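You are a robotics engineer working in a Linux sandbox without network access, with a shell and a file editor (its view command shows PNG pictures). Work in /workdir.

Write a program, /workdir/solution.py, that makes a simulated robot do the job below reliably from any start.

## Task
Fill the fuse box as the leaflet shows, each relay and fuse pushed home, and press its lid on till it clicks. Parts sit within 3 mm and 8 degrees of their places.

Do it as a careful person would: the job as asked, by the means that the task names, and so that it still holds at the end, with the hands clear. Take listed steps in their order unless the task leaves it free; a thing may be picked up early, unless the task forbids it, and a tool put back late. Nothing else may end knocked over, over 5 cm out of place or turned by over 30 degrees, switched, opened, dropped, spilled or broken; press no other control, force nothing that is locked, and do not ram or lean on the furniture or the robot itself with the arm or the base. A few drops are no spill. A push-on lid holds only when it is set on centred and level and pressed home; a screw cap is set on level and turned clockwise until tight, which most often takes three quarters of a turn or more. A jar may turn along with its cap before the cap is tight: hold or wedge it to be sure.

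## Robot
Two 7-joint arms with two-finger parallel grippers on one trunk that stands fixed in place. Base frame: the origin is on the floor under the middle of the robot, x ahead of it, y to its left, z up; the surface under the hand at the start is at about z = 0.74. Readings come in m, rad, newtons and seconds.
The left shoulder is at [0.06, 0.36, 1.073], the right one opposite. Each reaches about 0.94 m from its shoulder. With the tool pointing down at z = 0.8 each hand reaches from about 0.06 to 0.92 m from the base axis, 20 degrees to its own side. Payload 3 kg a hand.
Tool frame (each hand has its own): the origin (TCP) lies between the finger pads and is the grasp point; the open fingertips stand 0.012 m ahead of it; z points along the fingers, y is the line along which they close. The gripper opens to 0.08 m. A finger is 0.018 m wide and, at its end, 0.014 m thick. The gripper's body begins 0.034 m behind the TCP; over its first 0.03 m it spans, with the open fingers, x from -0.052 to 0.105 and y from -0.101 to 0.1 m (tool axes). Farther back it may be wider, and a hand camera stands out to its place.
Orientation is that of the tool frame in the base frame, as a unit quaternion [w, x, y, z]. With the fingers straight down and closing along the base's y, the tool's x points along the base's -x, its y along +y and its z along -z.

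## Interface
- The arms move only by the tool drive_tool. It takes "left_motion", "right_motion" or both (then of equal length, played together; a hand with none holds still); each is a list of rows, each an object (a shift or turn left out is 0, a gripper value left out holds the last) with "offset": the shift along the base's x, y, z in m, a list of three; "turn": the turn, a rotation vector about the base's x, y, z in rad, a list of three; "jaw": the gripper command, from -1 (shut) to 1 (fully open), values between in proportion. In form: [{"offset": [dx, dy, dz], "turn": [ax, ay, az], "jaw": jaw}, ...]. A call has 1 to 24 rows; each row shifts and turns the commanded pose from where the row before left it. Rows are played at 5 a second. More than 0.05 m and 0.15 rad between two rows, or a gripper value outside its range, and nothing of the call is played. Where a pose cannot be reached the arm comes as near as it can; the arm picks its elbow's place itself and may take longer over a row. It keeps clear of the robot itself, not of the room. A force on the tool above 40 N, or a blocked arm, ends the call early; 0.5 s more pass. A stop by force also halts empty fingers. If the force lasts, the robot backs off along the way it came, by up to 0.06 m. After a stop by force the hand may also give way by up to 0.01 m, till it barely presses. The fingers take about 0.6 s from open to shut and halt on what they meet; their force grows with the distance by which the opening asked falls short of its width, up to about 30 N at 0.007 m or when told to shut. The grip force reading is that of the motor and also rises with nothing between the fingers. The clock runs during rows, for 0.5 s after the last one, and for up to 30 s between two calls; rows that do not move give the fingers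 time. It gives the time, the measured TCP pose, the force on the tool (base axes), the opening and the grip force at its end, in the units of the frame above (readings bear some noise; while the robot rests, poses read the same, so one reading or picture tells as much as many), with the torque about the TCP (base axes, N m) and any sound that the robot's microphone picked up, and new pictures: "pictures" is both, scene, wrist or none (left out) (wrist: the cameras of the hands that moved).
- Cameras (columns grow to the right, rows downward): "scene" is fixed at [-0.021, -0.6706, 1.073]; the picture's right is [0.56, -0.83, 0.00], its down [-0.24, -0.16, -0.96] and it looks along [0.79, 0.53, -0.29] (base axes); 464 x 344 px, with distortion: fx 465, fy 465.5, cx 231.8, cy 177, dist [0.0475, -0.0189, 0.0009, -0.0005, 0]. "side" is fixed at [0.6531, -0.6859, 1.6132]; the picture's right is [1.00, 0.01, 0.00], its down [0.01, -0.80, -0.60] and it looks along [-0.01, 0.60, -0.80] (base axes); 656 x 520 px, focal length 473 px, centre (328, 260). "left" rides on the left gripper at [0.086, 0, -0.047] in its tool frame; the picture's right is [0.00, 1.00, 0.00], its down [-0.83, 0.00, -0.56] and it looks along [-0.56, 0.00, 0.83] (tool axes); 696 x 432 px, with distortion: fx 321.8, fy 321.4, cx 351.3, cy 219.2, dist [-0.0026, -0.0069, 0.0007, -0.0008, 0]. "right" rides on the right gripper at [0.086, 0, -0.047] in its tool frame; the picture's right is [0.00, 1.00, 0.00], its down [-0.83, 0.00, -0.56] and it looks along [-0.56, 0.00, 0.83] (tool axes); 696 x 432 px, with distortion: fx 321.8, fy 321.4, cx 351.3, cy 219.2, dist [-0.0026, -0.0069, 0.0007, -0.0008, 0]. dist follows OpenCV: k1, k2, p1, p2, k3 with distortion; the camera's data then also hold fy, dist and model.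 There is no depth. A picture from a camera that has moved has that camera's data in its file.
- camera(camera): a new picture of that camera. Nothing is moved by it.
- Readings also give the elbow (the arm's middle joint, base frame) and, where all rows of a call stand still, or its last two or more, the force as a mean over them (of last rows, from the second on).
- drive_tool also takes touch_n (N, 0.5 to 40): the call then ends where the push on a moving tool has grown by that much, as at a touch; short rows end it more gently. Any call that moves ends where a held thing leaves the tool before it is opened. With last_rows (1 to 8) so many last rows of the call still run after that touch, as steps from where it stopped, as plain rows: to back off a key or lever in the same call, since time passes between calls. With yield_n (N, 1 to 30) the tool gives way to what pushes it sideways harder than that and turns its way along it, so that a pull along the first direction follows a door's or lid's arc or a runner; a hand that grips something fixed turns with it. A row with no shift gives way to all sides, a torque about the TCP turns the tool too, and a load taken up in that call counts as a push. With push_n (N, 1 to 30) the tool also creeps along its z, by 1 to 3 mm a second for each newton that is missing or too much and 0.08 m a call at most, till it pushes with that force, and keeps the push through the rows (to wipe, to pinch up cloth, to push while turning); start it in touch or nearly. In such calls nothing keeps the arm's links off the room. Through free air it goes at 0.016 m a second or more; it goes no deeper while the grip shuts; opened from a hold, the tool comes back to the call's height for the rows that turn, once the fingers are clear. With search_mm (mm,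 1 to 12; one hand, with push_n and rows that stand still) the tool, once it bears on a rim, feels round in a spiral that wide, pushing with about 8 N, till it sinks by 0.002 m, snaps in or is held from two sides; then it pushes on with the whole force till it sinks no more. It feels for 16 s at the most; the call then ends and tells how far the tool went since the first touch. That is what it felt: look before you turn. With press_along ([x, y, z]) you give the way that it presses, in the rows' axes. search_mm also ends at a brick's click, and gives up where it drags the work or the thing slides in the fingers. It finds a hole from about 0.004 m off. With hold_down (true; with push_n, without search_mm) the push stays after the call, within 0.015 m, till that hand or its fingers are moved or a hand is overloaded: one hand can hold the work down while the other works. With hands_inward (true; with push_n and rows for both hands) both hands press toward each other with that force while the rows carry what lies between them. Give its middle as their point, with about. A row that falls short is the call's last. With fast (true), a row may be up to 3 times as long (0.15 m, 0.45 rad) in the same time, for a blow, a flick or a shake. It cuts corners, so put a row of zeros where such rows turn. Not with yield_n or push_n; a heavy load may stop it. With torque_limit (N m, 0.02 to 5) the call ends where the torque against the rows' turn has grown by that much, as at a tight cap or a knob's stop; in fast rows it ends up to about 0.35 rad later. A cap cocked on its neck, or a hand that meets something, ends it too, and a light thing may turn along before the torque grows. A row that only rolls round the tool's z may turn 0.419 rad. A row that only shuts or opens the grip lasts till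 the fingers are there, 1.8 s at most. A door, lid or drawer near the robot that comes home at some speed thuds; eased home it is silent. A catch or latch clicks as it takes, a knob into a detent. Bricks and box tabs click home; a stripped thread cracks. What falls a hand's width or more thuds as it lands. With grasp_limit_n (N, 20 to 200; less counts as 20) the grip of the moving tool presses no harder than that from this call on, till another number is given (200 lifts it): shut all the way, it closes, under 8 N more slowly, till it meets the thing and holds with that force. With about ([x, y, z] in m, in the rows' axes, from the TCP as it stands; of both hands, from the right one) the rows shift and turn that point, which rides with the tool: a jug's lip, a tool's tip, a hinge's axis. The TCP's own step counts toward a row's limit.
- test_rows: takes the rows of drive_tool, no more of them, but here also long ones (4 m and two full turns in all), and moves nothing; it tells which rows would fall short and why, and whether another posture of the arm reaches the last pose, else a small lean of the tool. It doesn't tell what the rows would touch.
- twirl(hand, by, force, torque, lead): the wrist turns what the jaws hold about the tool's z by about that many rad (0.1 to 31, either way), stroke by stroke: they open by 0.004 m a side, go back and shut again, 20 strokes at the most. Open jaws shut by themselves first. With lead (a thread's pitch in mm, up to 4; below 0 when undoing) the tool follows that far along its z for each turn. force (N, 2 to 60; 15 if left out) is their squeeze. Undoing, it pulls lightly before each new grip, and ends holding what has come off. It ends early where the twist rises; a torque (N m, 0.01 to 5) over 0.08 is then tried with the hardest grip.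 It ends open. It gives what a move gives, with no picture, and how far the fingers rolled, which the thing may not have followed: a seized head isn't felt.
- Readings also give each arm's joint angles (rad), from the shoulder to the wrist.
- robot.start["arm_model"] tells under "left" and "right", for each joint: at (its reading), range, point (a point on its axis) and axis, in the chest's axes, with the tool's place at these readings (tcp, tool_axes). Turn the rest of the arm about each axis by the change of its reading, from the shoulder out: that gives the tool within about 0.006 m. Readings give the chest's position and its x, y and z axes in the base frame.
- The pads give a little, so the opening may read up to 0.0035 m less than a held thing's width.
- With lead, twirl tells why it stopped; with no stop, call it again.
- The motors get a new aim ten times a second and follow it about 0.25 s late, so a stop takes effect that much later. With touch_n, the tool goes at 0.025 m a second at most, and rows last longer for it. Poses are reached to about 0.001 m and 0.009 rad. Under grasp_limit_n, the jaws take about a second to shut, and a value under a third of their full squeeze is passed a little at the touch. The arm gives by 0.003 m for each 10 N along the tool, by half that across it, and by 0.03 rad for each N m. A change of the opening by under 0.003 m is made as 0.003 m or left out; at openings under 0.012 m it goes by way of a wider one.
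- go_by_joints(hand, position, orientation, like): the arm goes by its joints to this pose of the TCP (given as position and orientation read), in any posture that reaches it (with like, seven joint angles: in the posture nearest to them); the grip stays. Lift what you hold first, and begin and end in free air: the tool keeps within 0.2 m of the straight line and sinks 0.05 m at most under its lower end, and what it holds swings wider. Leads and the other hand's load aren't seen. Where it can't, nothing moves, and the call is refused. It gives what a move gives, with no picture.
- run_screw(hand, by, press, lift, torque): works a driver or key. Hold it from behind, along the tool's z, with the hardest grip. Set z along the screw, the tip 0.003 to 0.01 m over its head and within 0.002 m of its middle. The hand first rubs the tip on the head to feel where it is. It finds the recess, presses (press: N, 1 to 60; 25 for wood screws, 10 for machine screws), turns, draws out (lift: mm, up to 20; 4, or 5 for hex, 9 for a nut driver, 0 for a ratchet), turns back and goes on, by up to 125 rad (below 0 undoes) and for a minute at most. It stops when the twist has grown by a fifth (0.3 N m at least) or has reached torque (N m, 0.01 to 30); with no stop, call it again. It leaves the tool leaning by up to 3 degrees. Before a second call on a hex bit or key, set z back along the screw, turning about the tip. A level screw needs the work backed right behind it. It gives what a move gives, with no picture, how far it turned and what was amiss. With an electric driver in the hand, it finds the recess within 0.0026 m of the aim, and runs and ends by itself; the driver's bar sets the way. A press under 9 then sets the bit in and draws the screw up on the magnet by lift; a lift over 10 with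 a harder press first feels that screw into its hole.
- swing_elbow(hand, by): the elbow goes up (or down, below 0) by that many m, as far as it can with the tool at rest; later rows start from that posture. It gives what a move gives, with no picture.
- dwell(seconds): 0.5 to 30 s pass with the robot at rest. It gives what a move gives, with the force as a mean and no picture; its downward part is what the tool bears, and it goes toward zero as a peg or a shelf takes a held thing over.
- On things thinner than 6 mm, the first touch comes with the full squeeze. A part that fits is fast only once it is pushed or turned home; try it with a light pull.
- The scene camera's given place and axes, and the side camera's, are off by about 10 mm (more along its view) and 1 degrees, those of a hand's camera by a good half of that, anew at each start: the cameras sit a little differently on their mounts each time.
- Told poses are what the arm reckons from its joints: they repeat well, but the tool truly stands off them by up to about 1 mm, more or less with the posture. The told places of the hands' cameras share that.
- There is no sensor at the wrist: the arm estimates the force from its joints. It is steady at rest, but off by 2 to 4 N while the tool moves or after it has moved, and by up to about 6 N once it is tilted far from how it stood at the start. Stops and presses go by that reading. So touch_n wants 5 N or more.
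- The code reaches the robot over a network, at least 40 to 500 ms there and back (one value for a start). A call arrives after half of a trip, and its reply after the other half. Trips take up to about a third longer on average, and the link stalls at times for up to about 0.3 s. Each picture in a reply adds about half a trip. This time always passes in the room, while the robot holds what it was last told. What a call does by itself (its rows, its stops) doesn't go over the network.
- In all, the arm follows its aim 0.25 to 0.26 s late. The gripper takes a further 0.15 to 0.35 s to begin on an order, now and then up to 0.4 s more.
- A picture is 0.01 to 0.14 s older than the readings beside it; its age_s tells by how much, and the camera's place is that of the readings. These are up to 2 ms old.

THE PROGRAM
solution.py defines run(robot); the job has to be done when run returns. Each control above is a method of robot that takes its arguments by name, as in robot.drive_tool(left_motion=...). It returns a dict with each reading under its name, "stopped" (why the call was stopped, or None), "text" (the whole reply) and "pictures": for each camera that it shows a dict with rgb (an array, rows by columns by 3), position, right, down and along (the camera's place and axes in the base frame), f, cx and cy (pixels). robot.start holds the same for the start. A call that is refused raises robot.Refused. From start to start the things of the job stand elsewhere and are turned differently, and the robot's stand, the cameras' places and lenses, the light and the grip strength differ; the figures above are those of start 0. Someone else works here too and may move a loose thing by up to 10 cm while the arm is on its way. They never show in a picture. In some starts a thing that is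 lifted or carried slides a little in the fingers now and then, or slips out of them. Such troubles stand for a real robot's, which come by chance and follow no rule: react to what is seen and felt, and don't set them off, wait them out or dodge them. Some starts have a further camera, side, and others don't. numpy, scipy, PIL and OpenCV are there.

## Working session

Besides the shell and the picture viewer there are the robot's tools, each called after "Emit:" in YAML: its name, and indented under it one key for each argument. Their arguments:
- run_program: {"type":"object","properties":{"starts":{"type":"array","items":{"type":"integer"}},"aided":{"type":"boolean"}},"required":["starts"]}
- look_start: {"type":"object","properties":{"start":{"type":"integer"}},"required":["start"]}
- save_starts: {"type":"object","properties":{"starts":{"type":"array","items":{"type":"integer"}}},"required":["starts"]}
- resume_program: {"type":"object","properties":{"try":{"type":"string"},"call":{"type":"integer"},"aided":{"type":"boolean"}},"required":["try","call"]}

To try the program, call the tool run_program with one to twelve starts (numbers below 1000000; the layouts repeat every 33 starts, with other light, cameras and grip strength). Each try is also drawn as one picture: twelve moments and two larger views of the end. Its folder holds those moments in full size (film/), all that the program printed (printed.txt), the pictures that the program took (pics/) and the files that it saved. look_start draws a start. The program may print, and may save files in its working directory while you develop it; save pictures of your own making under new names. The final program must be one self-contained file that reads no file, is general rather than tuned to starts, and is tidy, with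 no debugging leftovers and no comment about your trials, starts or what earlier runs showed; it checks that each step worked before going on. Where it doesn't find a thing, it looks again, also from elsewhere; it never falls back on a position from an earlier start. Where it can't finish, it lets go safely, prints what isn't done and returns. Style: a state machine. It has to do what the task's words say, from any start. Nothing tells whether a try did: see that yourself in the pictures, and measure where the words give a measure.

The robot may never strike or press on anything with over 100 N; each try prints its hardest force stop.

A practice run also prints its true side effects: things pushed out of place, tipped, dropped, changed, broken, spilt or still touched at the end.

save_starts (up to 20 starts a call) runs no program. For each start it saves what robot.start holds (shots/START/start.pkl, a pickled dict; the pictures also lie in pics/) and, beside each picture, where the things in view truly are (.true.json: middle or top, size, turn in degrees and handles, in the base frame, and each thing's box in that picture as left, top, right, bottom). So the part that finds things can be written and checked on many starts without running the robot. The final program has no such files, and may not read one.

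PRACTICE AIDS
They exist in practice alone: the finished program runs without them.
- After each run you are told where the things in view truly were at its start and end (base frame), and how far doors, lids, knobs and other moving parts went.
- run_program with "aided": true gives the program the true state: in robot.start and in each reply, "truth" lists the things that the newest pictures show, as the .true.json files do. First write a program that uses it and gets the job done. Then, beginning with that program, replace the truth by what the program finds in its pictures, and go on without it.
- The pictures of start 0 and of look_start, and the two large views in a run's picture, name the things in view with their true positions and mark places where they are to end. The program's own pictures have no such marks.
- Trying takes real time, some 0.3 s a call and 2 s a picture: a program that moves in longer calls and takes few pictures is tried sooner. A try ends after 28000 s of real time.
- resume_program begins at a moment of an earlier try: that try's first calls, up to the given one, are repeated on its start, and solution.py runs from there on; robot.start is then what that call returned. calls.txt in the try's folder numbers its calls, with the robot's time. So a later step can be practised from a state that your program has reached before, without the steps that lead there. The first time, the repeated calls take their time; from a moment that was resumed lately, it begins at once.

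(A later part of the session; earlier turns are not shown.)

```bash
cd /workdir && cat src/a_core.py src/b_model.py
```

```text
"""Fill the fuse box as the leaflet shows and press its lid on.

The parts lie on their sides. One hand picks a part up, the other takes it by
its head and pushes it into its socket. Everything is located with the two hand
cameras, which are first calibrated on the socket outlines printed on the box.
Lengths are in metres and angles in radians unless a name says otherwise.
"""
import itertools
import math
from collections import Counter
from contextlib import suppress
from dataclasses import dataclass, field, replace
from enum import Enum, auto
from functools import cached_property

import cv2
import numpy as np
from scipy import ndimage
from scipy.optimize import least_squares
from scipy.spatial.transform import Rotation

MM = 1e-3
DEG = math.pi / 180
EX, EY, EZ = np.eye(3)
HANDS = ("left", "right")
SIDE = {"left": 1.0, "right": -1.0}
OTHER = {"left": "right", "right": "left"}


# ---------------------------------------------------------------- geometry

def vec(*values):
    return np.array(values, float)


def unit(v):
    return v / max(np.linalg.norm(v), 1e-12)


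def wrap(angle, period=2 * math.pi):
    return (angle + period / 2) % period - period / 2


def rot(rotvec):
    return cv2.Rodrigues(np.asarray(rotvec, float))[0]


def rotvec_of(matrix):
    return Rotation.from_matrix(matrix).as_rotvec()


class Pose:
    """A rigid placement: position p and axes as the columns of R."""

    def __init__(self, p=(0, 0, 0), R=np.eye(3)):
        self.p, self.R = np.array(p, float), np.array(R, float)

    def __matmul__(self, other):
        return Pose(self.p + self.R @ other.p, self.R @ other.R)

    def inv(self):
        return Pose(-self.R.T @ self.p, self.R.T)

    def of(self, points):
        """Own coordinates to outer ones."""
        return np.asarray(points, float) @ self.R.T + self.p

    def into(self, points):
        """Outer coordinates to own ones."""
        return (np.asarray(points, float) - self.p) @ self.R

    def moved(self, shift):
        return Pose(self.p + shift, self.R)

    def nudged(self, twist):
        """Shifted and turned along its own axes by six small numbers."""
        return self @ Pose(twist[:3], rot(twist[3:]))

    @property
    def yaw(self):
        return math.atan2(self.R[1, 0], self.R[0, 0])


def flat_pose(x, y, z, yaw):
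    return Pose((x, y, z), rot(EZ * yaw))


def pointing_down(yaw=0.0, pitch=0.0):
    """Tool axes. At yaw 0 the camera looks away from the robot; pitch raises its view."""
    return rot(EZ * yaw) @ rot(-EY * pitch) @ np.diag([-1.0, 1.0, -1.0])


def mm_and_degrees(twist):
    return vec(*twist) * np.repeat([MM, DEG], 3)


def ramp(value, zero, one):
    return np.clip((value - zero) / (one - zero), 0, 1)


class Blocks:
    """A set of cuboids, each with its centre, axes and half sizes."""

    def __init__(self, centres, axes, halves):
        self.centres, self.axes, self.halves = centres, axes, halves

    @classmethod
    def from_mm(cls, *bounds):
        """Each is given as (x from, x to, y from, y to, z from, z to)."""
        ends = np.array(bounds, float).reshape(-1, 3, 2) * MM
        return cls(ends.mean(2), np.tile(np.eye(3), (len(ends), 1, 1)), np.abs(ends[..., 1] - ends[..., 0]) / 2)

    @classmethod
    def join(cls, sets):
        sets = [cls.from_mm(), *sets]
        return cls(*(np.concatenate([getattr(s, name) for s in sets]) for name in ("centres", "axes", "halves")))

    def __add__(self, other):
        return Blocks.join([self, other])

    def __len__(self):
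        return len(self.centres)

    def __getitem__(self, chosen):
        return Blocks(self.centres[chosen], self.axes[chosen], self.halves[chosen])

    def at(self, pose):
        return Blocks(pose.of(self.centres), pose.R @ self.axes, self.halves)

    def grown(self, margin):
        return Blocks(self.centres, self.axes, self.halves + margin)

    def corners(self):
        signs = np.array(list(itertools.product((-1, 1), repeat=3)))
        return (self.centres[:, None] + np.einsum("bij,bkj->bki", self.axes, signs * self.halves[:, None]))

    def distances(self, points):
        """From each point to each cuboid."""
        local = np.einsum("...bi,bij->...bj", np.asarray(points)[..., None, :] - self.centres, self.axes)
        return np.linalg.norm(np.maximum(np.abs(local) - self.halves, 0), axis=-1)

    def first_hit(self, eye, targets):
        """At what fraction of the way from the eye to each target a cuboid is met (inf: never)."""
        nearest = np.full(len(targets), np.inf)
        for centre, axes, half in zip(self.centres, self.axes, self.halves):
            start, ways = ((eye - centre) @ axes)[:, None], axes.T @ (targets - eye).T + 1e-12
            one, two = (-half[:, None] - start) / ways, (half[:, None] - start) / ways
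            enter, leave = np.minimum(one, two).max(0), np.maximum(one, two).min(0)
            nearest = np.where((enter < leave) & (enter > 0), np.minimum(nearest, enter), nearest)
        return nearest

    def gaps(self, other, beyond=0.03):
        """For each cuboid the gap to the nearest of the others; below zero where they overlap."""
        result = np.full(len(self), beyond)
        mine, theirs = np.nonzero(other.distances(self.centres) - np.linalg.norm(self.halves, axis=1)[:, None] < beyond)
        turn = np.einsum("nji,njk->nik", self.axes[mine], other.axes[theirs])
        shift = np.einsum("nji,nj->ni", self.axes[mine], other.centres[theirs] - self.centres[mine])
        own, foreign = np.broadcast_to(np.eye(3), turn.shape), turn.transpose(0, 2, 1)
        crossed = np.cross(own[:, :, None], foreign[:, None]).reshape(-1, 9, 3)
        ways = np.concatenate([own, foreign, crossed / np.maximum(np.linalg.norm(crossed, axis=2, keepdims=True), 0.01)], 1)
        apart = (np.abs(ways @ shift[..., None]) - np.abs(ways) @ self.halves[mine][..., None]
                 - np.abs(ways @ turn) @ other.halves[theirs][..., None])[..., 0]
        np.minimum.at(result, mine, np.where(np.linalg.norm(ways, axis=2) > 0.99, apart, -1).max(1))
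        return result


NO_BLOCKS = Blocks.join([])


# ----------------------------------------------------------------- cameras

MAT_COLOUR = vec(84, 128, 109)


class View:
    """One picture, with the poses of the camera and the tool that it was taken from."""

    def __init__(self, picture, hand, opening):
        self.hand, self.opening, self.rgb = hand, opening, picture["rgb"]
        self.focal = vec(picture["f"], picture.get("fy", picture["f"]))
        self.centre = vec(picture["cx"], picture["cy"])
        self.dist = np.array(picture.get("dist", np.zeros(5)), float)
        self.size = vec(self.rgb.shape[1], self.rgb.shape[0])
        axes = np.array([picture["right"], picture["down"], picture["along"]], float).T
        self.told = Pose(picture["position"], Rotation.from_matrix(axes).as_matrix())
        self.tool = self.pose = self.told

    def place(self, told_mount, mount, shift):
        self.tool = (self.told @ told_mount.inv()).moved(shift)
        self.pose = self.tool @ mount
        return self

    @cached_property
    def grey(self):
        return cv2.cvtColor(self.rgb, cv2.COLOR_RGB2GRAY).astype(np.float32)

    @cached_property
    def colour(self):
        """The picture with its cast and exposure taken out by means of the bench's green mat."""
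        pixels = self.rgb[::4, ::4].reshape(-1, 3).astype(float)
        red, green, blue = pixels.T
        mat = pixels[(green > red * 1.15) & (green > blue * 1.03) & (green > 50)]
        gain = MAT_COLOUR / np.median(mat, 0) if len(mat) > 500 else np.ones(3)
        return (self.rgb * gain).astype(np.float32)

    def project(self, points, pose=None):
        q = (pose or self.pose).into(points)
        depth = np.maximum(q[..., 2], 1e-3)
        x, y = np.clip(q[..., 0] / depth, -2, 2), np.clip(q[..., 1] / depth, -2, 2)
        k1, k2, p1, p2, k3 = self.dist
        r = np.minimum(x * x + y * y, 2.5)
        gain = 1 + r * (k1 + r * (k2 + r * k3))
        bent = np.stack([x * gain + 2 * p1 * x * y + p2 * (r + 2 * x * x),
                         y * gain + p1 * (r + 2 * y * y) + 2 * p2 * x * y], -1)
        return bent * self.focal + self.centre

    def rays(self, pixels):
        pixels = np.asarray(pixels, float)
        matrix = np.array([[self.focal[0], 0, self.centre[0]], [0, self.focal[1], self.centre[1]], [0, 0, 1]])
        flat = cv2.undistortPoints(pixels.reshape(-1, 1, 2), matrix, self.dist).reshape(-1, 2)
        return (np.c_[flat, np.ones(len(flat))] @ self.pose.R.T).reshape(pixels.shape[:-1] + (3,))

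    def inside(self, pixels, margin=2):
        return np.all((pixels >= margin) & (pixels <= self.size - 1 - margin), -1)

    def scale_at(self, point):
        """Pixels per metre at a point."""
        return self.focal[0] / max(self.pose.into(point)[2], 0.02)


def sample(image, pixels):
    """Bilinear samples of an image at an array of (column, row) pairs."""
    shape = pixels.shape[:-1]
    flat = pixels.reshape(-1, 2).astype(np.float32)
    count = len(flat)
    if count == 0:
        return np.zeros(shape + image.shape[2:], image.dtype)
    grid = np.resize(flat, (-(-count // 256), 256, 2))
    out = cv2.remap(image, grid, None, cv2.INTER_LINEAR, borderMode=cv2.BORDER_REPLICATE)
    return out.reshape((-1,) + image.shape[2:])[:count].reshape(shape + image.shape[2:])


def peak_offsets(response, steps):
    """Place and height of each row's highest value, between the samples."""
    rows = np.arange(len(response))
    best = np.clip(response.argmax(1), 1, response.shape[1] - 2)
    before, at, after = (response[rows, best + k] for k in (-1, 0, 1))
    bend = np.minimum(before - 2 * at + after, -1e-6)
    shift = np.clip(0.5 * (before - after) / bend, -1, 1)
    return steps[best] + shift * (steps[1] - steps[0]), np.where((at >= before) & (at >= after), at, 0)


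def image_normals(view, points, tangents, pose=None):
    pixels = view.project(points, pose)
    along = view.project(points + tangents * 0.2 * MM, pose) - pixels
    along /= np.maximum(np.linalg.norm(along, axis=-1, keepdims=True), 1e-9)
    return pixels, np.stack([-along[..., 1], along[..., 0]], -1)


# ------------------------------------------------- what the things look like

def shade(rgb):
    """Hue in degrees, saturation and brightness of balanced colours."""
    red, green, blue = rgb[..., 0], rgb[..., 1], rgb[..., 2]
    total = red + green + blue
    a, b = (red - green) / (total + 30), (red + green - 2 * blue) / (total + 30) / math.sqrt(3)
    return np.degrees(np.arctan2(b, a)), np.hypot(a, b), total / 3


# Hue, its tolerance, and the saturation and brightness from which on a colour counts.
HUES = {"blue": (-105, 25, 0.11, 0), "brown": (50, 16, 0.12, 0), "pink": (0, 28, 0.07, 0),
        "green": (161, 13, 0.15, 0), "yellow": (88, 15, 0.16, 60), "red": (32, 11, 0.2, 0),
        "orange": (59, 13, 0.19, 55), "brass": (78, 24, 0.11, 0), "mat": (183, 20, 0.1, 0)}


def likeness(colour, shades):
    """How much, from 0 to 1, pixels look like a named colour. Glare pales a part, so less is asked of bright ones."""
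    hue, saturation, light = shades
    if colour == "pale":
        return ramp(light, 95, 135) * ramp(saturation, 0.095, 0.055)
    if colour == "dull":
        return ramp(light, 215, 180) * ramp(saturation, 0.095, 0.055)
    if colour == "tin":
        return ramp(light, 40, 70) * ramp(saturation, 0.1, 0.055)
    if colour == "dark":
        return ramp(light, 65, 40)
    if colour == "smoke":
        return ramp(saturation, 0.115, 0.08)
    middle, tolerance, least, lit = HUES[colour]
    glare = 1 if colour in ("mat", "brass") else np.maximum(light / 125, 1)
    like = ramp(np.abs(wrap(hue - middle, 360)), 1.5 * tolerance, 0.6 * tolerance)
    like = like * ramp(saturation * glare, 0.7 * least, 1.3 * least) * ramp(light, 0.6 * lit - 1, 1.2 * lit)
    return like * ramp(light, 150, 115) * ramp(saturation, 0.5, 0.4) if colour == "brown" else like


class Shape:
    """Cuboids with points along their edges, for finding a thing in pictures."""

    def __init__(self, blocks, spacing=4 * MM, bevel=0.25 * MM):
        self.blocks, rows = blocks, []
        for index, (centre, half) in enumerate(zip(blocks.centres, blocks.halves)):
            for along in range(3):
                count = int(np.clip(round(2 * half[along] / spacing), 0, 12))
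                for one, two, k in itertools.product((-1, 1), (-1, 1), range(count)):
                    tangent, first, second = np.roll(np.eye(3), -along, 0) * vec(1, one, two)[:, None]
                    point = centre + (half - bevel) * (first + second + tangent * 0.9 * ((2 * k + 1) / count - 1))
                    rows.append((point, tangent, first, second, index, 2 * half[along] / count))
        self.points, self.tangents, self.first, self.second, self.owner, self.lengths = map(np.array, zip(*rows))


STANCES = {"x up": np.array([EZ, -EY, EX]).T, "y up": np.array([EY, EZ, EX]).T,
           "head up": np.eye(3), "head down": np.diag([1.0, -1.0, -1.0])}


def stance_of(pose):
    up = np.abs(pose.R[2]).argmax()
    return list(STANCES)[up + (up == 2 and pose.R[2, 2] < 0)]


@dataclass(frozen=True)
class Kind:
    """A kind of part. Its frame lies where housing and contacts meet, z points to
    its head, and x runs from the front of the box to the back once it is seated."""
    name: str
    body: tuple        # size of the housing in mm
    contacts: tuple    # (x, y, size x, size y) of each blade or plug in mm
    contact_mm: float
    metal: str         # colour of the contacts; empty for a plug of the housing's colour
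    outline: tuple     # size of the white outline round its socket in mm
    giver_mm: float    # place along z of the fingers that pick it up
    taker_mm: float    # place along z of the fingers that take it over
    stances: tuple     # the ways it mostly lies

    @cached_property
    def size(self):
        return vec(*self.body) * MM

    @cached_property
    def middle(self):
        return EZ * self.size[2] / 2

    @cached_property
    def shape(self):
        x, y, z = self.body
        return Shape(Blocks.from_mm((-x / 2, x / 2, -y / 2, y / 2, 0, z), *(
            (u - du / 2, u + du / 2, v - dv / 2, v + dv / 2, -self.contact_mm, 0) for u, v, du, dv in self.contacts)))

    @cached_property
    def bulk(self):
        """The housing, and one cuboid round all the contacts."""
        corners = self.shape.blocks[1:].corners().reshape(-1, 3) / MM
        return self.shape.blocks[:1] + Blocks.from_mm(np.c_[corners.min(0), corners.max(0)].ravel())

    def resting(self, stance):
        """Its pose on a level surface, with the middle of the housing above the origin."""
        pose = Pose(R=STANCES[stance])
        pose = pose.moved(-pose.of(self.middle))
        return pose.moved(-EZ * pose.of(self.bulk.corners())[..., 2].min())

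    def equals(self, pose):
        """The poses that look the same as a given one."""
        count = 4 if self.body[0] == self.body[1] else 2
        return [pose @ flat_pose(0, 0, 0, 2 * math.pi * k / count) for k in range(count)]

    def colours(self, colour):
        """What to look for on the housing and on each contact."""
        colour = colour if colour in HUES else "dull"
        return [colour] + [self.metal or colour] * len(self.contacts)


SQUARE = Kind("square relay", (28, 28, 25),
              ((8.6, 0, 1.4, 6.3), (-8.6, 0, 1.4, 6.3), (0, 8.6, 6.3, 1.4), (0, -8.6, 6.3, 1.4)),
              12, "brass", (30.1, 30.1), 3.0, 24.0, ("x up",))
NARROW = Kind("narrow relay", (23, 15.5, 25), ((7, 0, 1.4, 6.3), (0, 0, 1.4, 6.3), (-7, 0, 1.4, 6.3)),
              12, "brass", (25.1, 17.6), 0.5, 25.5, ("y up", "x up"))
CARTRIDGE = Kind("cartridge fuse", (12, 14, 19), ((0, 0, 9.6, 11.6),), 8, "", (11.5, 13.5), -2.5, 21.5, ("x up", "y up"))
MAXI = Kind("maxi fuse", (9, 29, 21.5), ((0, 8, 1.2, 8), (0, -8, 1.2, 8)),
            12.5, "tin", (11.1, 31.1), 0.5, 21.5, ("x up",))
KINDS = (SQUARE, NARROW, CARTRIDGE, MAXI)


@dataclass(frozen=True)
class Socket:
    kind: Kind
    colour: str
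    x_mm: float
    y_mm: float

    @property
    def place(self):
        return Pose((self.x_mm * MM, self.y_mm * MM, 0))

    def __str__(self):
        return f"{self.colour} {self.kind.name} (socket at {self.x_mm:g}, {self.y_mm:g} mm)"


# Steps 2 to 5 of the leaflet, each from left to right, in the frame of the box's deck.
LEAFLET_STEPS = (
    [Socket(SQUARE, c, 44, y) for c, y in zip(("black", "grey", "black", "grey"), (81, 27, -27, -81))],
    [Socket(NARROW, c, 0, y) for c, y in zip(("blue", "brown", "blue"), (95, 66, 37))],
    [Socket(CARTRIDGE, c, 0, y)
     for c, y in zip(("pink", "green", "yellow", "pink", "green"), (4, -21, -46, -71, -96))],
    [Socket(MAXI, c, -44, y)
     for c, y in zip(("red", "yellow", "green", "blue", "green", "orange"), (90, 54, 18, -18, -54, -90))],
)
SOCKETS = [socket for step in LEAFLET_STEPS for socket in step]
DECK_HEIGHT = 50 * MM


def both_sides(*bounds):
    return Blocks.from_mm(*bounds, *((x0, x1, -y1, -y0, z0, z1) for x0, x1, y0, y1, z0, z1 in bounds))


# The bench, in a frame that lies on the mat under the middle of the box.
BOX = Blocks.from_mm((-73, 73, -118, 118, 6, 38), (-68, 68, -113, 113, 38, 50))
PLATES = Blocks.from_mm((-91, 91, -140, 140, 0, 7)) + both_sides((-52, 72, 163, 346, 0, 3.5))
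HOLDERS = both_sides((-52, 72, 174, 335, 0, 19))
CORNERS = both_sides((46, 85, 118, 129, 0, 20), (-85, -46, 118, 129, 0, 20),
                     (73, 85, 90, 129, 0, 20), (-85, -73, 90, 129, 0, 20))
BOLTS = both_sides(*((x - 3, x + 3, y - 3, y + 3, 0, z) for x, y, z in
                     ((20, 131, 10), (-20, 131, 10), (60, 168, 7), (-41, 168, 7), (60, 341, 7), (-41, 341, 7))))
BINS = Blocks.from_mm((-32, 165, 486, 640, 0, 110), (-32, 440, -650, -490, 0, 110), (468, 560, -800, 800, 0, 90))
MAT = Blocks.from_mm((-350, 470, -680, 680, -40, 0))

# The leaflet from the middle of its lower edge, and the lid from the middle of its rim.
LEAFLET = (Blocks.from_mm((0, 20, -212, 212, 0, 310)).at(Pose(R=rot(EY * 21 * DEG)))
           + Blocks.from_mm((0, 190, -212, 212, 0, 4), (70, 120, -100, 100, 0, 150)))
LID = Shape(Blocks.from_mm((-73, 73, -118, 118, 0, 43.5), (-5, 5, -35, 35, 43.5, 60.5)), 8 * MM)
HANDLE = Shape(LID.blocks[1:])
LID_TOP, HANDLE_TOP, LID_SEAT = 43.5 * MM, 60.5 * MM, 40.8 * MM
LID_WEIGHT = 3.0

# The camera as the data sheet places it in the tool frame.
TOLD_MOUNT = Pose((0.086, 0, -0.047), rot(-EY * 34.3 * DEG) @ rot(EZ * 90 * DEG))
TIP = 12 * MM
PAD_GIVE = 0.9 * MM
PALM = Blocks.from_mm((-18, 18, -102, 102, -60, -35), (-30, 30, -104, 104, -110, -60), (-53, -28, -17, 17, -90, -46),
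                      (20, 80, -12, 12, -100, -55), (73, 113, -16, 16, -90, -43), (-50, 50, -50, 50, -270, -110))


def fingers(inner, outer=None):
    """The room that the fingers take at one opening, or on their way between two."""
    near, far = inner / MM / 2, (outer or inner) / MM / 2
    return both_sides((-9, 9, near, far + 14.5, 3, 12), (-9.5, 9.5, near, far + 17.5, -7, 3),
                      (-10.5, 10.5, near + 5, far + 23, -17, -7), (-10.5, 10.5, near, far + 27, -35, -17))
```

```bash
cd /workdir && cat src/c_box.py src/d_fit.py
```

```text
# ------------------------------------------- finding the box and the mounts

def outline_points(sockets, count=6):
    """Points on the printed socket outlines, and the lines' directions there."""
    points, tangents = [], []
    for socket in sockets:
        half = vec(*socket.kind.outline, 0) * MM / 2
        for across, along in ((EX, EY), (EY, EX)):
            for side, t in itertools.product((-1, 1), np.linspace(-0.8, 0.8, count)):
                points.append(socket.place.p + half * (side * across + t * along))
                tangents.append(along)
    return np.array(points), np.array(tangents)


def rough_box(view, around, span):
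    """Best match of the socket outlines near a place: (score, camera pose over the deck).
    The camera may sit well off its told place along its view, so that is searched too."""
    half = np.array([70, 120])
    template = np.zeros(2 * half, np.float32)
    marks = np.round(outline_points(SOCKETS, 60)[0][:, :2] / MM).astype(int) + half
    template[marks[:, 0], marks[:, 1]] = 1
    template = cv2.GaussianBlur(template, (0, 0), 1.2)
    template -= cv2.GaussianBlur(template, (0, 0), 4)
    extent = half + np.round(vec(*span) / MM).astype(int)
    grid = np.stack(np.meshgrid(*(np.arange(-e, e) for e in extent), 0, indexing="ij"), -1)[:, :, 0] * MM

    def match(slide, yaw):
        frame, camera = flat_pose(*around, yaw), view.pose @ Pose(EZ * slide)
        pixels = view.project(frame.of(grid), camera)
        lines = cv2.morphologyEx(np.log(sample(view.grey, pixels) + 20), cv2.MORPH_TOPHAT, np.ones((5, 5)))
        lines = (np.minimum(lines, 0.5) * view.inside(pixels)).astype(np.float32)
        scores = cv2.matchTemplate(lines, template, cv2.TM_CCORR) / np.sum(template ** 2)
        row, column = np.unravel_index(scores.argmax(), scores.shape)
        return float(scores[row, column]), slide, yaw, frame @ Pose(grid[row + half[0], column + half[1]])

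    def best_of(slides, yaws):
        return max((match(slide, yaw) for slide in slides for yaw in yaws), key=lambda m: m[0])

    _, slide, yaw, _ = best_of(np.arange(-24, 37, 12) * MM, vec(-3, 0, 3) * DEG)
    _, slide, yaw, _ = best_of(slide + vec(-8, -4, 0, 4, 8) * MM, [yaw])
    score, slide, yaw, deck = best_of([slide], yaw + vec(-2, -1, 0, 1, 2) * DEG)
    return score, deck.inv() @ view.pose @ Pose(EZ * slide), deck


def find_lines(view, points, tangents, reach, pose=None):
    """Nearest bright line to each point: its pixel, the normal, and whether it showed."""
    pixels, normals = image_normals(view, points, tangents, pose)
    steps = np.arange(-reach - 2, reach + 2.01, 0.5)
    profile = sample(view.grey, pixels[:, None] + normals[:, None] * steps[None, :, None])
    response = -ndimage.gaussian_filter1d(profile, 1.6, axis=1, order=2)[:, 3:-3]
    offsets, height = peak_offsets(response, steps[3:-3])
    return pixels + normals * offsets[:, None], normals, view.inside(pixels, reach + 3) & (height > 0.8)


def camera_over_deck(view, guess):
    """The camera's pose in the deck's frame from the outlines alone, or None."""
    pose = guess
    plain = [socket for socket in SOCKETS if socket.kind is not CARTRIDGE]
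    for sockets, reach in ((plain, 6), (plain, 4), (plain, 2), (SOCKETS, 1.5)):
        points, tangents = outline_points(sockets)
        found, normals, seen = find_lines(view, points, tangents, reach, pose)
        if seen.sum() < 100:
            return None

        def misses(twist):
            return ((view.project(points[seen], pose.nudged(twist)) - found[seen]) * normals[seen]).sum(1)

        fit = least_squares(misses, np.zeros(6), loss="cauchy", f_scale=reach / 6, x_scale=[MM] * 3 + [0.005] * 3)
        pose = pose.nudged(fit.x)
    return pose if np.mean(np.abs(fit.fun) < 0.4) > 0.6 else None


def pad_edges(opening):
    """Edges of the finger pads that face the camera, and the way to their dark side."""
    points, tangents, inward = [], [], []
    for side in (-1, 1):
        for z in np.linspace(-4, 6, 6):
            points.append(vec(9, side * (opening / MM / 2 + 9.3), z) * MM)
            tangents.append(EZ)
            inward.append(-side * EY)
        for y in np.linspace(2, 8, 6):
            points.append(vec(9, side * (opening / MM / 2 + y), 9.6) * MM)
            tangents.append(EY)
            inward.append(-EZ)
    return np.array(points), np.array(tangents), np.array(inward)


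def find_pad_edges(view, mount):
    points, tangents, inward = pad_edges(view.opening)
    pixels, normals = image_normals(view, points, tangents, mount)
    normals *= np.sign(((pixels - view.project(points + inward * MM, mount)) * normals).sum(1))[:, None]
    steps = np.arange(-10, 10.01, 0.5)
    profile = sample(view.grey, pixels[:, None] + normals[:, None] * steps[None, :, None])
    offsets, height = peak_offsets(ndimage.gaussian_filter1d(profile, 2, axis=1, order=1), steps)
    seen = (height > 3) & view.inside(pixels)
    return points[seen], (pixels + normals * offsets[:, None])[seen], normals[seen]


def solve_mount(sightings, deck):
    """What agrees best with several (view, camera over deck) pairs and with the places of the
    fingers in those views: the camera's mount as told and as it is, and the deck's pose."""
    guess = np.r_[np.zeros(7), deck.p, deck.yaw]
    pads = []

    def unpack(x):
        return TOLD_MOUNT @ Pose(EZ * x[6]), TOLD_MOUNT.nudged(x[:6]), flat_pose(*x[7:])

    def misses(x):
        told_mount, mount, deck = unpack(x)
        out = [x[:3] / 0.02, x[3:6] / 0.03, x[6:7] / 0.005]
        for view, camera in sightings:
            seen = view.told @ told_mount.inv() @ mount @ camera.inv()
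            out += [(seen.p - deck.p) / (0.25 * MM), rotvec_of(seen.R @ deck.R.T) / (0.1 * DEG)]
        for view, points, found, normals in pads:
            out.append(((view.project(points, mount) - found) * normals).sum(1) / 1.5)
        return np.concatenate(out)

    guess = least_squares(misses, guess, x_scale=MM, loss="soft_l1").x
    for _ in range(2):
        pads = [(view, *find_pad_edges(view, unpack(guess)[1])) for view, _ in sightings]
        guess = least_squares(misses, guess, x_scale=MM, loss="soft_l1").x
    return unpack(guess)


# ------------------------------------------------ fitting things to pictures

class Contour:
    """The edge points of a shape that show in one view, with their outward normals there."""

    def __init__(self, shape, colours, pose, view, screen):
        eye = pose.into(view.pose.p)
        facing = [((eye - shape.points) * normal).sum(1) > 0 for normal in (shape.first, shape.second)]
        shown = (facing[0] | facing[1]) & (shape.blocks.grown(-0.5 * MM).first_hit(eye, shape.points) > 1)
        points = pose.of(shape.points)
        pixels, normals = image_normals(view, points, shape.tangents @ pose.R.T)
        outward = view.project(pose.of(shape.points + (shape.first + shape.second) * MM)) - pixels
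        normals *= np.sign((outward * normals).sum(1))[:, None]
        shown &= view.inside(pixels, 3) & (screen.first_hit(view.pose.p, points) > 0.985)
        colours = np.array(colours)
        rim = facing[0] != facing[1]
        if len(colours) > 1 and colours[0] == colours[1]:
            aside = shape.points + (shape.first + shape.second) * MM
            rim &= np.isinf(shape.blocks.first_hit(eye, aside))
        sight = shape.points - eye
        slant = np.linalg.norm(np.cross(shape.tangents, sight), axis=1) / np.linalg.norm(sight, axis=1)
        self.view, self.scale = view, view.scale_at(pose.p)
        self.points, self.pixels, self.normals = points[shown], pixels[shown], normals[shown]
        self.rim, self.colours, self.main = rim[shown], colours[shape.owner[shown]], shape.owner[shown] == 0
        self.weights = (shape.lengths * slant * self.scale / 10)[shown] * np.where(self.main, 1, 0.6)

    def slopes(self):
        """Pixels that each point moves along its normal for each metre along x, y and z."""
        moved = self.view.project(self.points[:, None] + np.eye(3) * 0.1 * MM) - self.pixels[:, None]
        return (moved * self.normals[:, None]).sum(2) / (0.1 * MM)

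    def responses(self, reach, blur):
        """Along each normal, every half pixel: how much the thing's colour ends there, and
        how much of an edge of any kind there is."""
        steps = np.arange(-reach, reach + 0.25, 0.5)
        aside = self.normals[:, None, ::-1] * vec(1, -1) * 1.2
        line = self.pixels[:, None] + self.normals[:, None] * steps[:, None]
        rgb = sum(sample(self.view.colour, line + aside * k) for k in (-1, 0, 1)) / 3
        shades, like = shade(rgb), np.zeros(rgb.shape[:2])
        for colour in set(self.colours):
            chosen = self.colours == colour
            like[chosen] = likeness(colour, [value[chosen] for value in shades])
        gain = 2 * blur * math.sqrt(2 * math.pi)
        ending = -ndimage.gaussian_filter1d(like, 2 * blur, axis=1, order=1, mode="nearest") * gain
        change = np.linalg.norm(ndimage.gaussian_filter1d(rgb, 2 * blur, axis=1, order=1, mode="nearest"), axis=2) * gain
        return ending * self.rim[:, None], change / (change + 0.5 * shades[2] + 15)

    def merit(self, reach, blur):
        ending, change = self.responses(reach, blur)
        return (ending + change * np.where(self.rim, 0.9, 0.6)[:, None]) * self.weights[:, None]


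def merit_at(table, offsets):
    """Sum of the contour points' merits for each row of offsets, in pixels."""
    last = table.shape[1] - 1
    place = np.clip(offsets * 2 + last / 2, 0, last - 1e-6)
    whole = place.astype(int)
    flat, index = table.ravel(), whole + np.arange(len(table)) * table.shape[1]
    return (flat[index] + (flat[index + 1] - flat[index]) * (place - whole)).sum(-1)


def twisted(pose, frame, twist):
    """The pose after a shift and a turn along the axes of a frame, about that frame's origin."""
    return frame.nudged(twist) @ frame.inv() @ pose


def align(shape, colours, pose, sights, frame, spread):
    """The pose near a given one that best fits the edges in some (view, what may hide it) pairs.
    The spread tells how far it may be off along and about the frame's axes."""
    random, twist, spread = np.random.default_rng(0), np.zeros(6), np.asarray(spread, float)
    for narrowing in (1.0, 0.35, 0.12):
        contours = [Contour(shape, colours, twisted(pose, frame, twist), *sight) for sight in sights]
        contours = [contour for contour in contours if len(contour.points) > 3]
        if not contours:
            break
        slopes = np.vstack([contour.slopes() for contour in contours]) @ frame.R
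        levers = frame.into(np.vstack([contour.points for contour in contours])) - twist[:3]
        jacobian = np.c_[slopes, np.cross(levers, slopes)] * spread
        blur = float(np.clip(0.3 * narrowing * np.median(np.linalg.norm(jacobian, axis=1)), 0.9, 3))
        reach = math.ceil(min(3 * narrowing * np.linalg.norm(jacobian, axis=1).max() + 3 * blur, 45))
        table = np.vstack([contour.merit(reach, blur) for contour in contours])
        so_far, mean, root = twist / np.maximum(spread, 1e-9), np.zeros(6), np.eye(6) * narrowing
        for _ in range(9):
            trials = mean + random.standard_normal((240, 6)) @ root.T
            merit = merit_at(table, trials @ jacobian.T) - 0.25 * ((trials + so_far) ** 2).sum(1)
            best = trials[np.argsort(merit)[-30:]]
            root = np.linalg.cholesky((best - mean).T @ (best - mean) / len(best) + 1e-8 * np.eye(6))
            mean = best.mean(0)
        twist = twist + mean * spread
    return twisted(pose, frame, twist)


def agreement(shape, colours, pose, sights):
    """How well, from about 0 to 1, the pictures show the thing at a pose, and how many
    pixels of its outline that rests on."""
    total = weight = 0.0
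    for sight in sights:
        contour = Contour(shape, colours, pose, *sight)
        if len(contour.points) > 3:
            ending, change = (values[:, 8:13].max(1) for values in contour.responses(5, 1.1))
            total += (np.where(contour.rim, 0.7 * ending + 0.5 * change, 0.5 * change) * contour.weights).sum()
            weight += (np.where(contour.rim, 1, 0.35) * contour.weights).sum()
    return total / max(weight, 1e-6), 10 * weight


def sweep(shape, colours, lying, place, sights, radius, yaws):
    """For each yaw, the best pose of a thing that lies level within a radius of a place."""
    steps = np.linspace(-radius, radius, 2 * math.ceil(radius / (1.6 * MM)) + 1)
    shifts = np.array([(x, y, 0) for x in steps for y in steps if math.hypot(x, y) <= radius * 1.05])
    found = []
    for yaw in yaws:
        pose, merit, weight = flat_pose(*place, yaw) @ lying, np.zeros(len(shifts)), 1e-6
        for sight in sights:
            contour = Contour(shape, colours, pose, *sight)
            if len(contour.points) > 3:
                blur = max(contour.scale * 1.1 * MM, 1.0)
                table = contour.merit(math.ceil(contour.scale * radius * 1.3 + 2 * blur), blur)
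                merit += merit_at(table, shifts @ contour.slopes().T)
                weight += (np.where(contour.rim, 1, 0.35) * contour.weights).sum()
        found.append((merit.max() / weight, pose.moved(shifts[merit.argmax()])))
    return sorted(found, key=lambda item: -item[0])


def with_hand(view, screen):
    """A view and all that may hide something in it, the hand's own fingers included."""
    return view, screen + fingers(view.opening).grown(1.5 * MM).at(view.tool)


def clearest(views, screen, point, count):
    """The few views that show a point largest and from above, but from different sides."""
    rated = []
    for view in views:
        sight = with_hand(view, screen)
        around = point + vec(0, 0, 0, 1, 0, 0, -1, 0, 0, 0, 1, 0, 0, -1, 0).reshape(-1, 3) * 12 * MM
        shown = np.mean(view.inside(view.project(around), 4) & (view.pose.into(around)[:, 2] > 0.03)
                        & (sight[1].first_hit(view.pose.p, around) > 0.96))
        way = unit(view.pose.p - point)
        if shown > 0.5:
            rated.append([shown ** 2 * math.sqrt(max(way[2], 0.05)) / np.linalg.norm(view.pose.p - point), way, sight])
    chosen = []
    while rated and len(chosen) < count:
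        rated.sort(key=lambda item: item[0])
        _, way, sight = rated.pop()
        chosen.append(sight)
        for item in rated:
            item[0] *= 0.4 + 0.6 * ramp(np.linalg.norm(item[1] - way), 0, 0.45)
    return chosen


def vote(views, screen, grid, colours):
    """For each colour, how much the views agree that the points of a grid have it."""
    points = grid.reshape(-1, 3)
    totals, weights = {colour: np.zeros(len(points)) for colour in colours}, np.full(len(points), 0.3)
    for view in views:
        pixels = view.project(points)
        seen = np.flatnonzero(view.inside(pixels) & (view.pose.into(points)[:, 2] > 0.03))
        hit = with_hand(view, screen)[1].first_hit(view.pose.p, points[seen])
        seen, backed = seen[hit > 1], np.isfinite(hit[hit > 1])
        away = view.pose.p - points[seen]
        weight = 0.3 * away[:, 2] ** 2 / np.linalg.norm(away, axis=1) ** 4 / 3
        shades = shade(sample(view.colour, pixels[seen]))
        weights[seen] += weight
        for colour in colours:
            like = likeness(colour, shades)
            totals[colour][seen] += weight * (np.where(backed, 0.3 * like, like) if colour not in HUES else like)
    return {colour: (total / weights).reshape(grid.shape[:2]) for colour, total in totals.items()}


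def level_grid(frame, xs, ys, height, step):
    x, y = np.meshgrid(np.arange(*xs, step), np.arange(*ys, step), indexing="ij")
    return frame.of(np.stack([x, y, np.full_like(x, height)], -1))


def peaks(votes, grid, size, least, count):
    """The highest few places of a vote map, smoothed to a thing's size."""
    cells = size / np.linalg.norm(grid[1, 0] - grid[0, 0])
    smooth = ndimage.gaussian_filter(votes, cells / 3.5)
    tops = (smooth == ndimage.maximum_filter(smooth, 2 * int(cells * 0.6) + 1)) & (smooth > least)
    order = np.argsort(-smooth[tops])[:count]
    return list(grid[tops][order])


def best_placement(votes, grid, inside, outside, yaws):
    """Where on a vote map a footprint has most votes inside it and fewest round it: (score, pose)."""
    step = np.linalg.norm(grid[1, 0] - grid[0, 0])
    half = math.ceil(np.linalg.norm((inside + outside).corners()[..., :2], axis=-1).max() / step)
    cells = level_grid(Pose(), (-half, half + 1), (-half, half + 1), 0, 1) * step
    found = []
    for yaw in yaws:
        within, near = (blocks.distances(flat_pose(0, 0, 0, yaw).into(cells)).min(-1) == 0 for blocks in (inside, outside))
        template = within / within.sum() - (near & ~within) / (near & ~within).sum()
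        scores = cv2.filter2D(votes.astype(np.float32), -1, template, borderType=cv2.BORDER_CONSTANT)
        best = np.unravel_index(scores.argmax(), scores.shape)
        found.append((float(scores[best]), flat_pose(*grid[best], yaw + math.atan2(*(grid[1, 0] - grid[0, 0])[1::-1]))))
    return max(found, key=lambda item: item[0])
```

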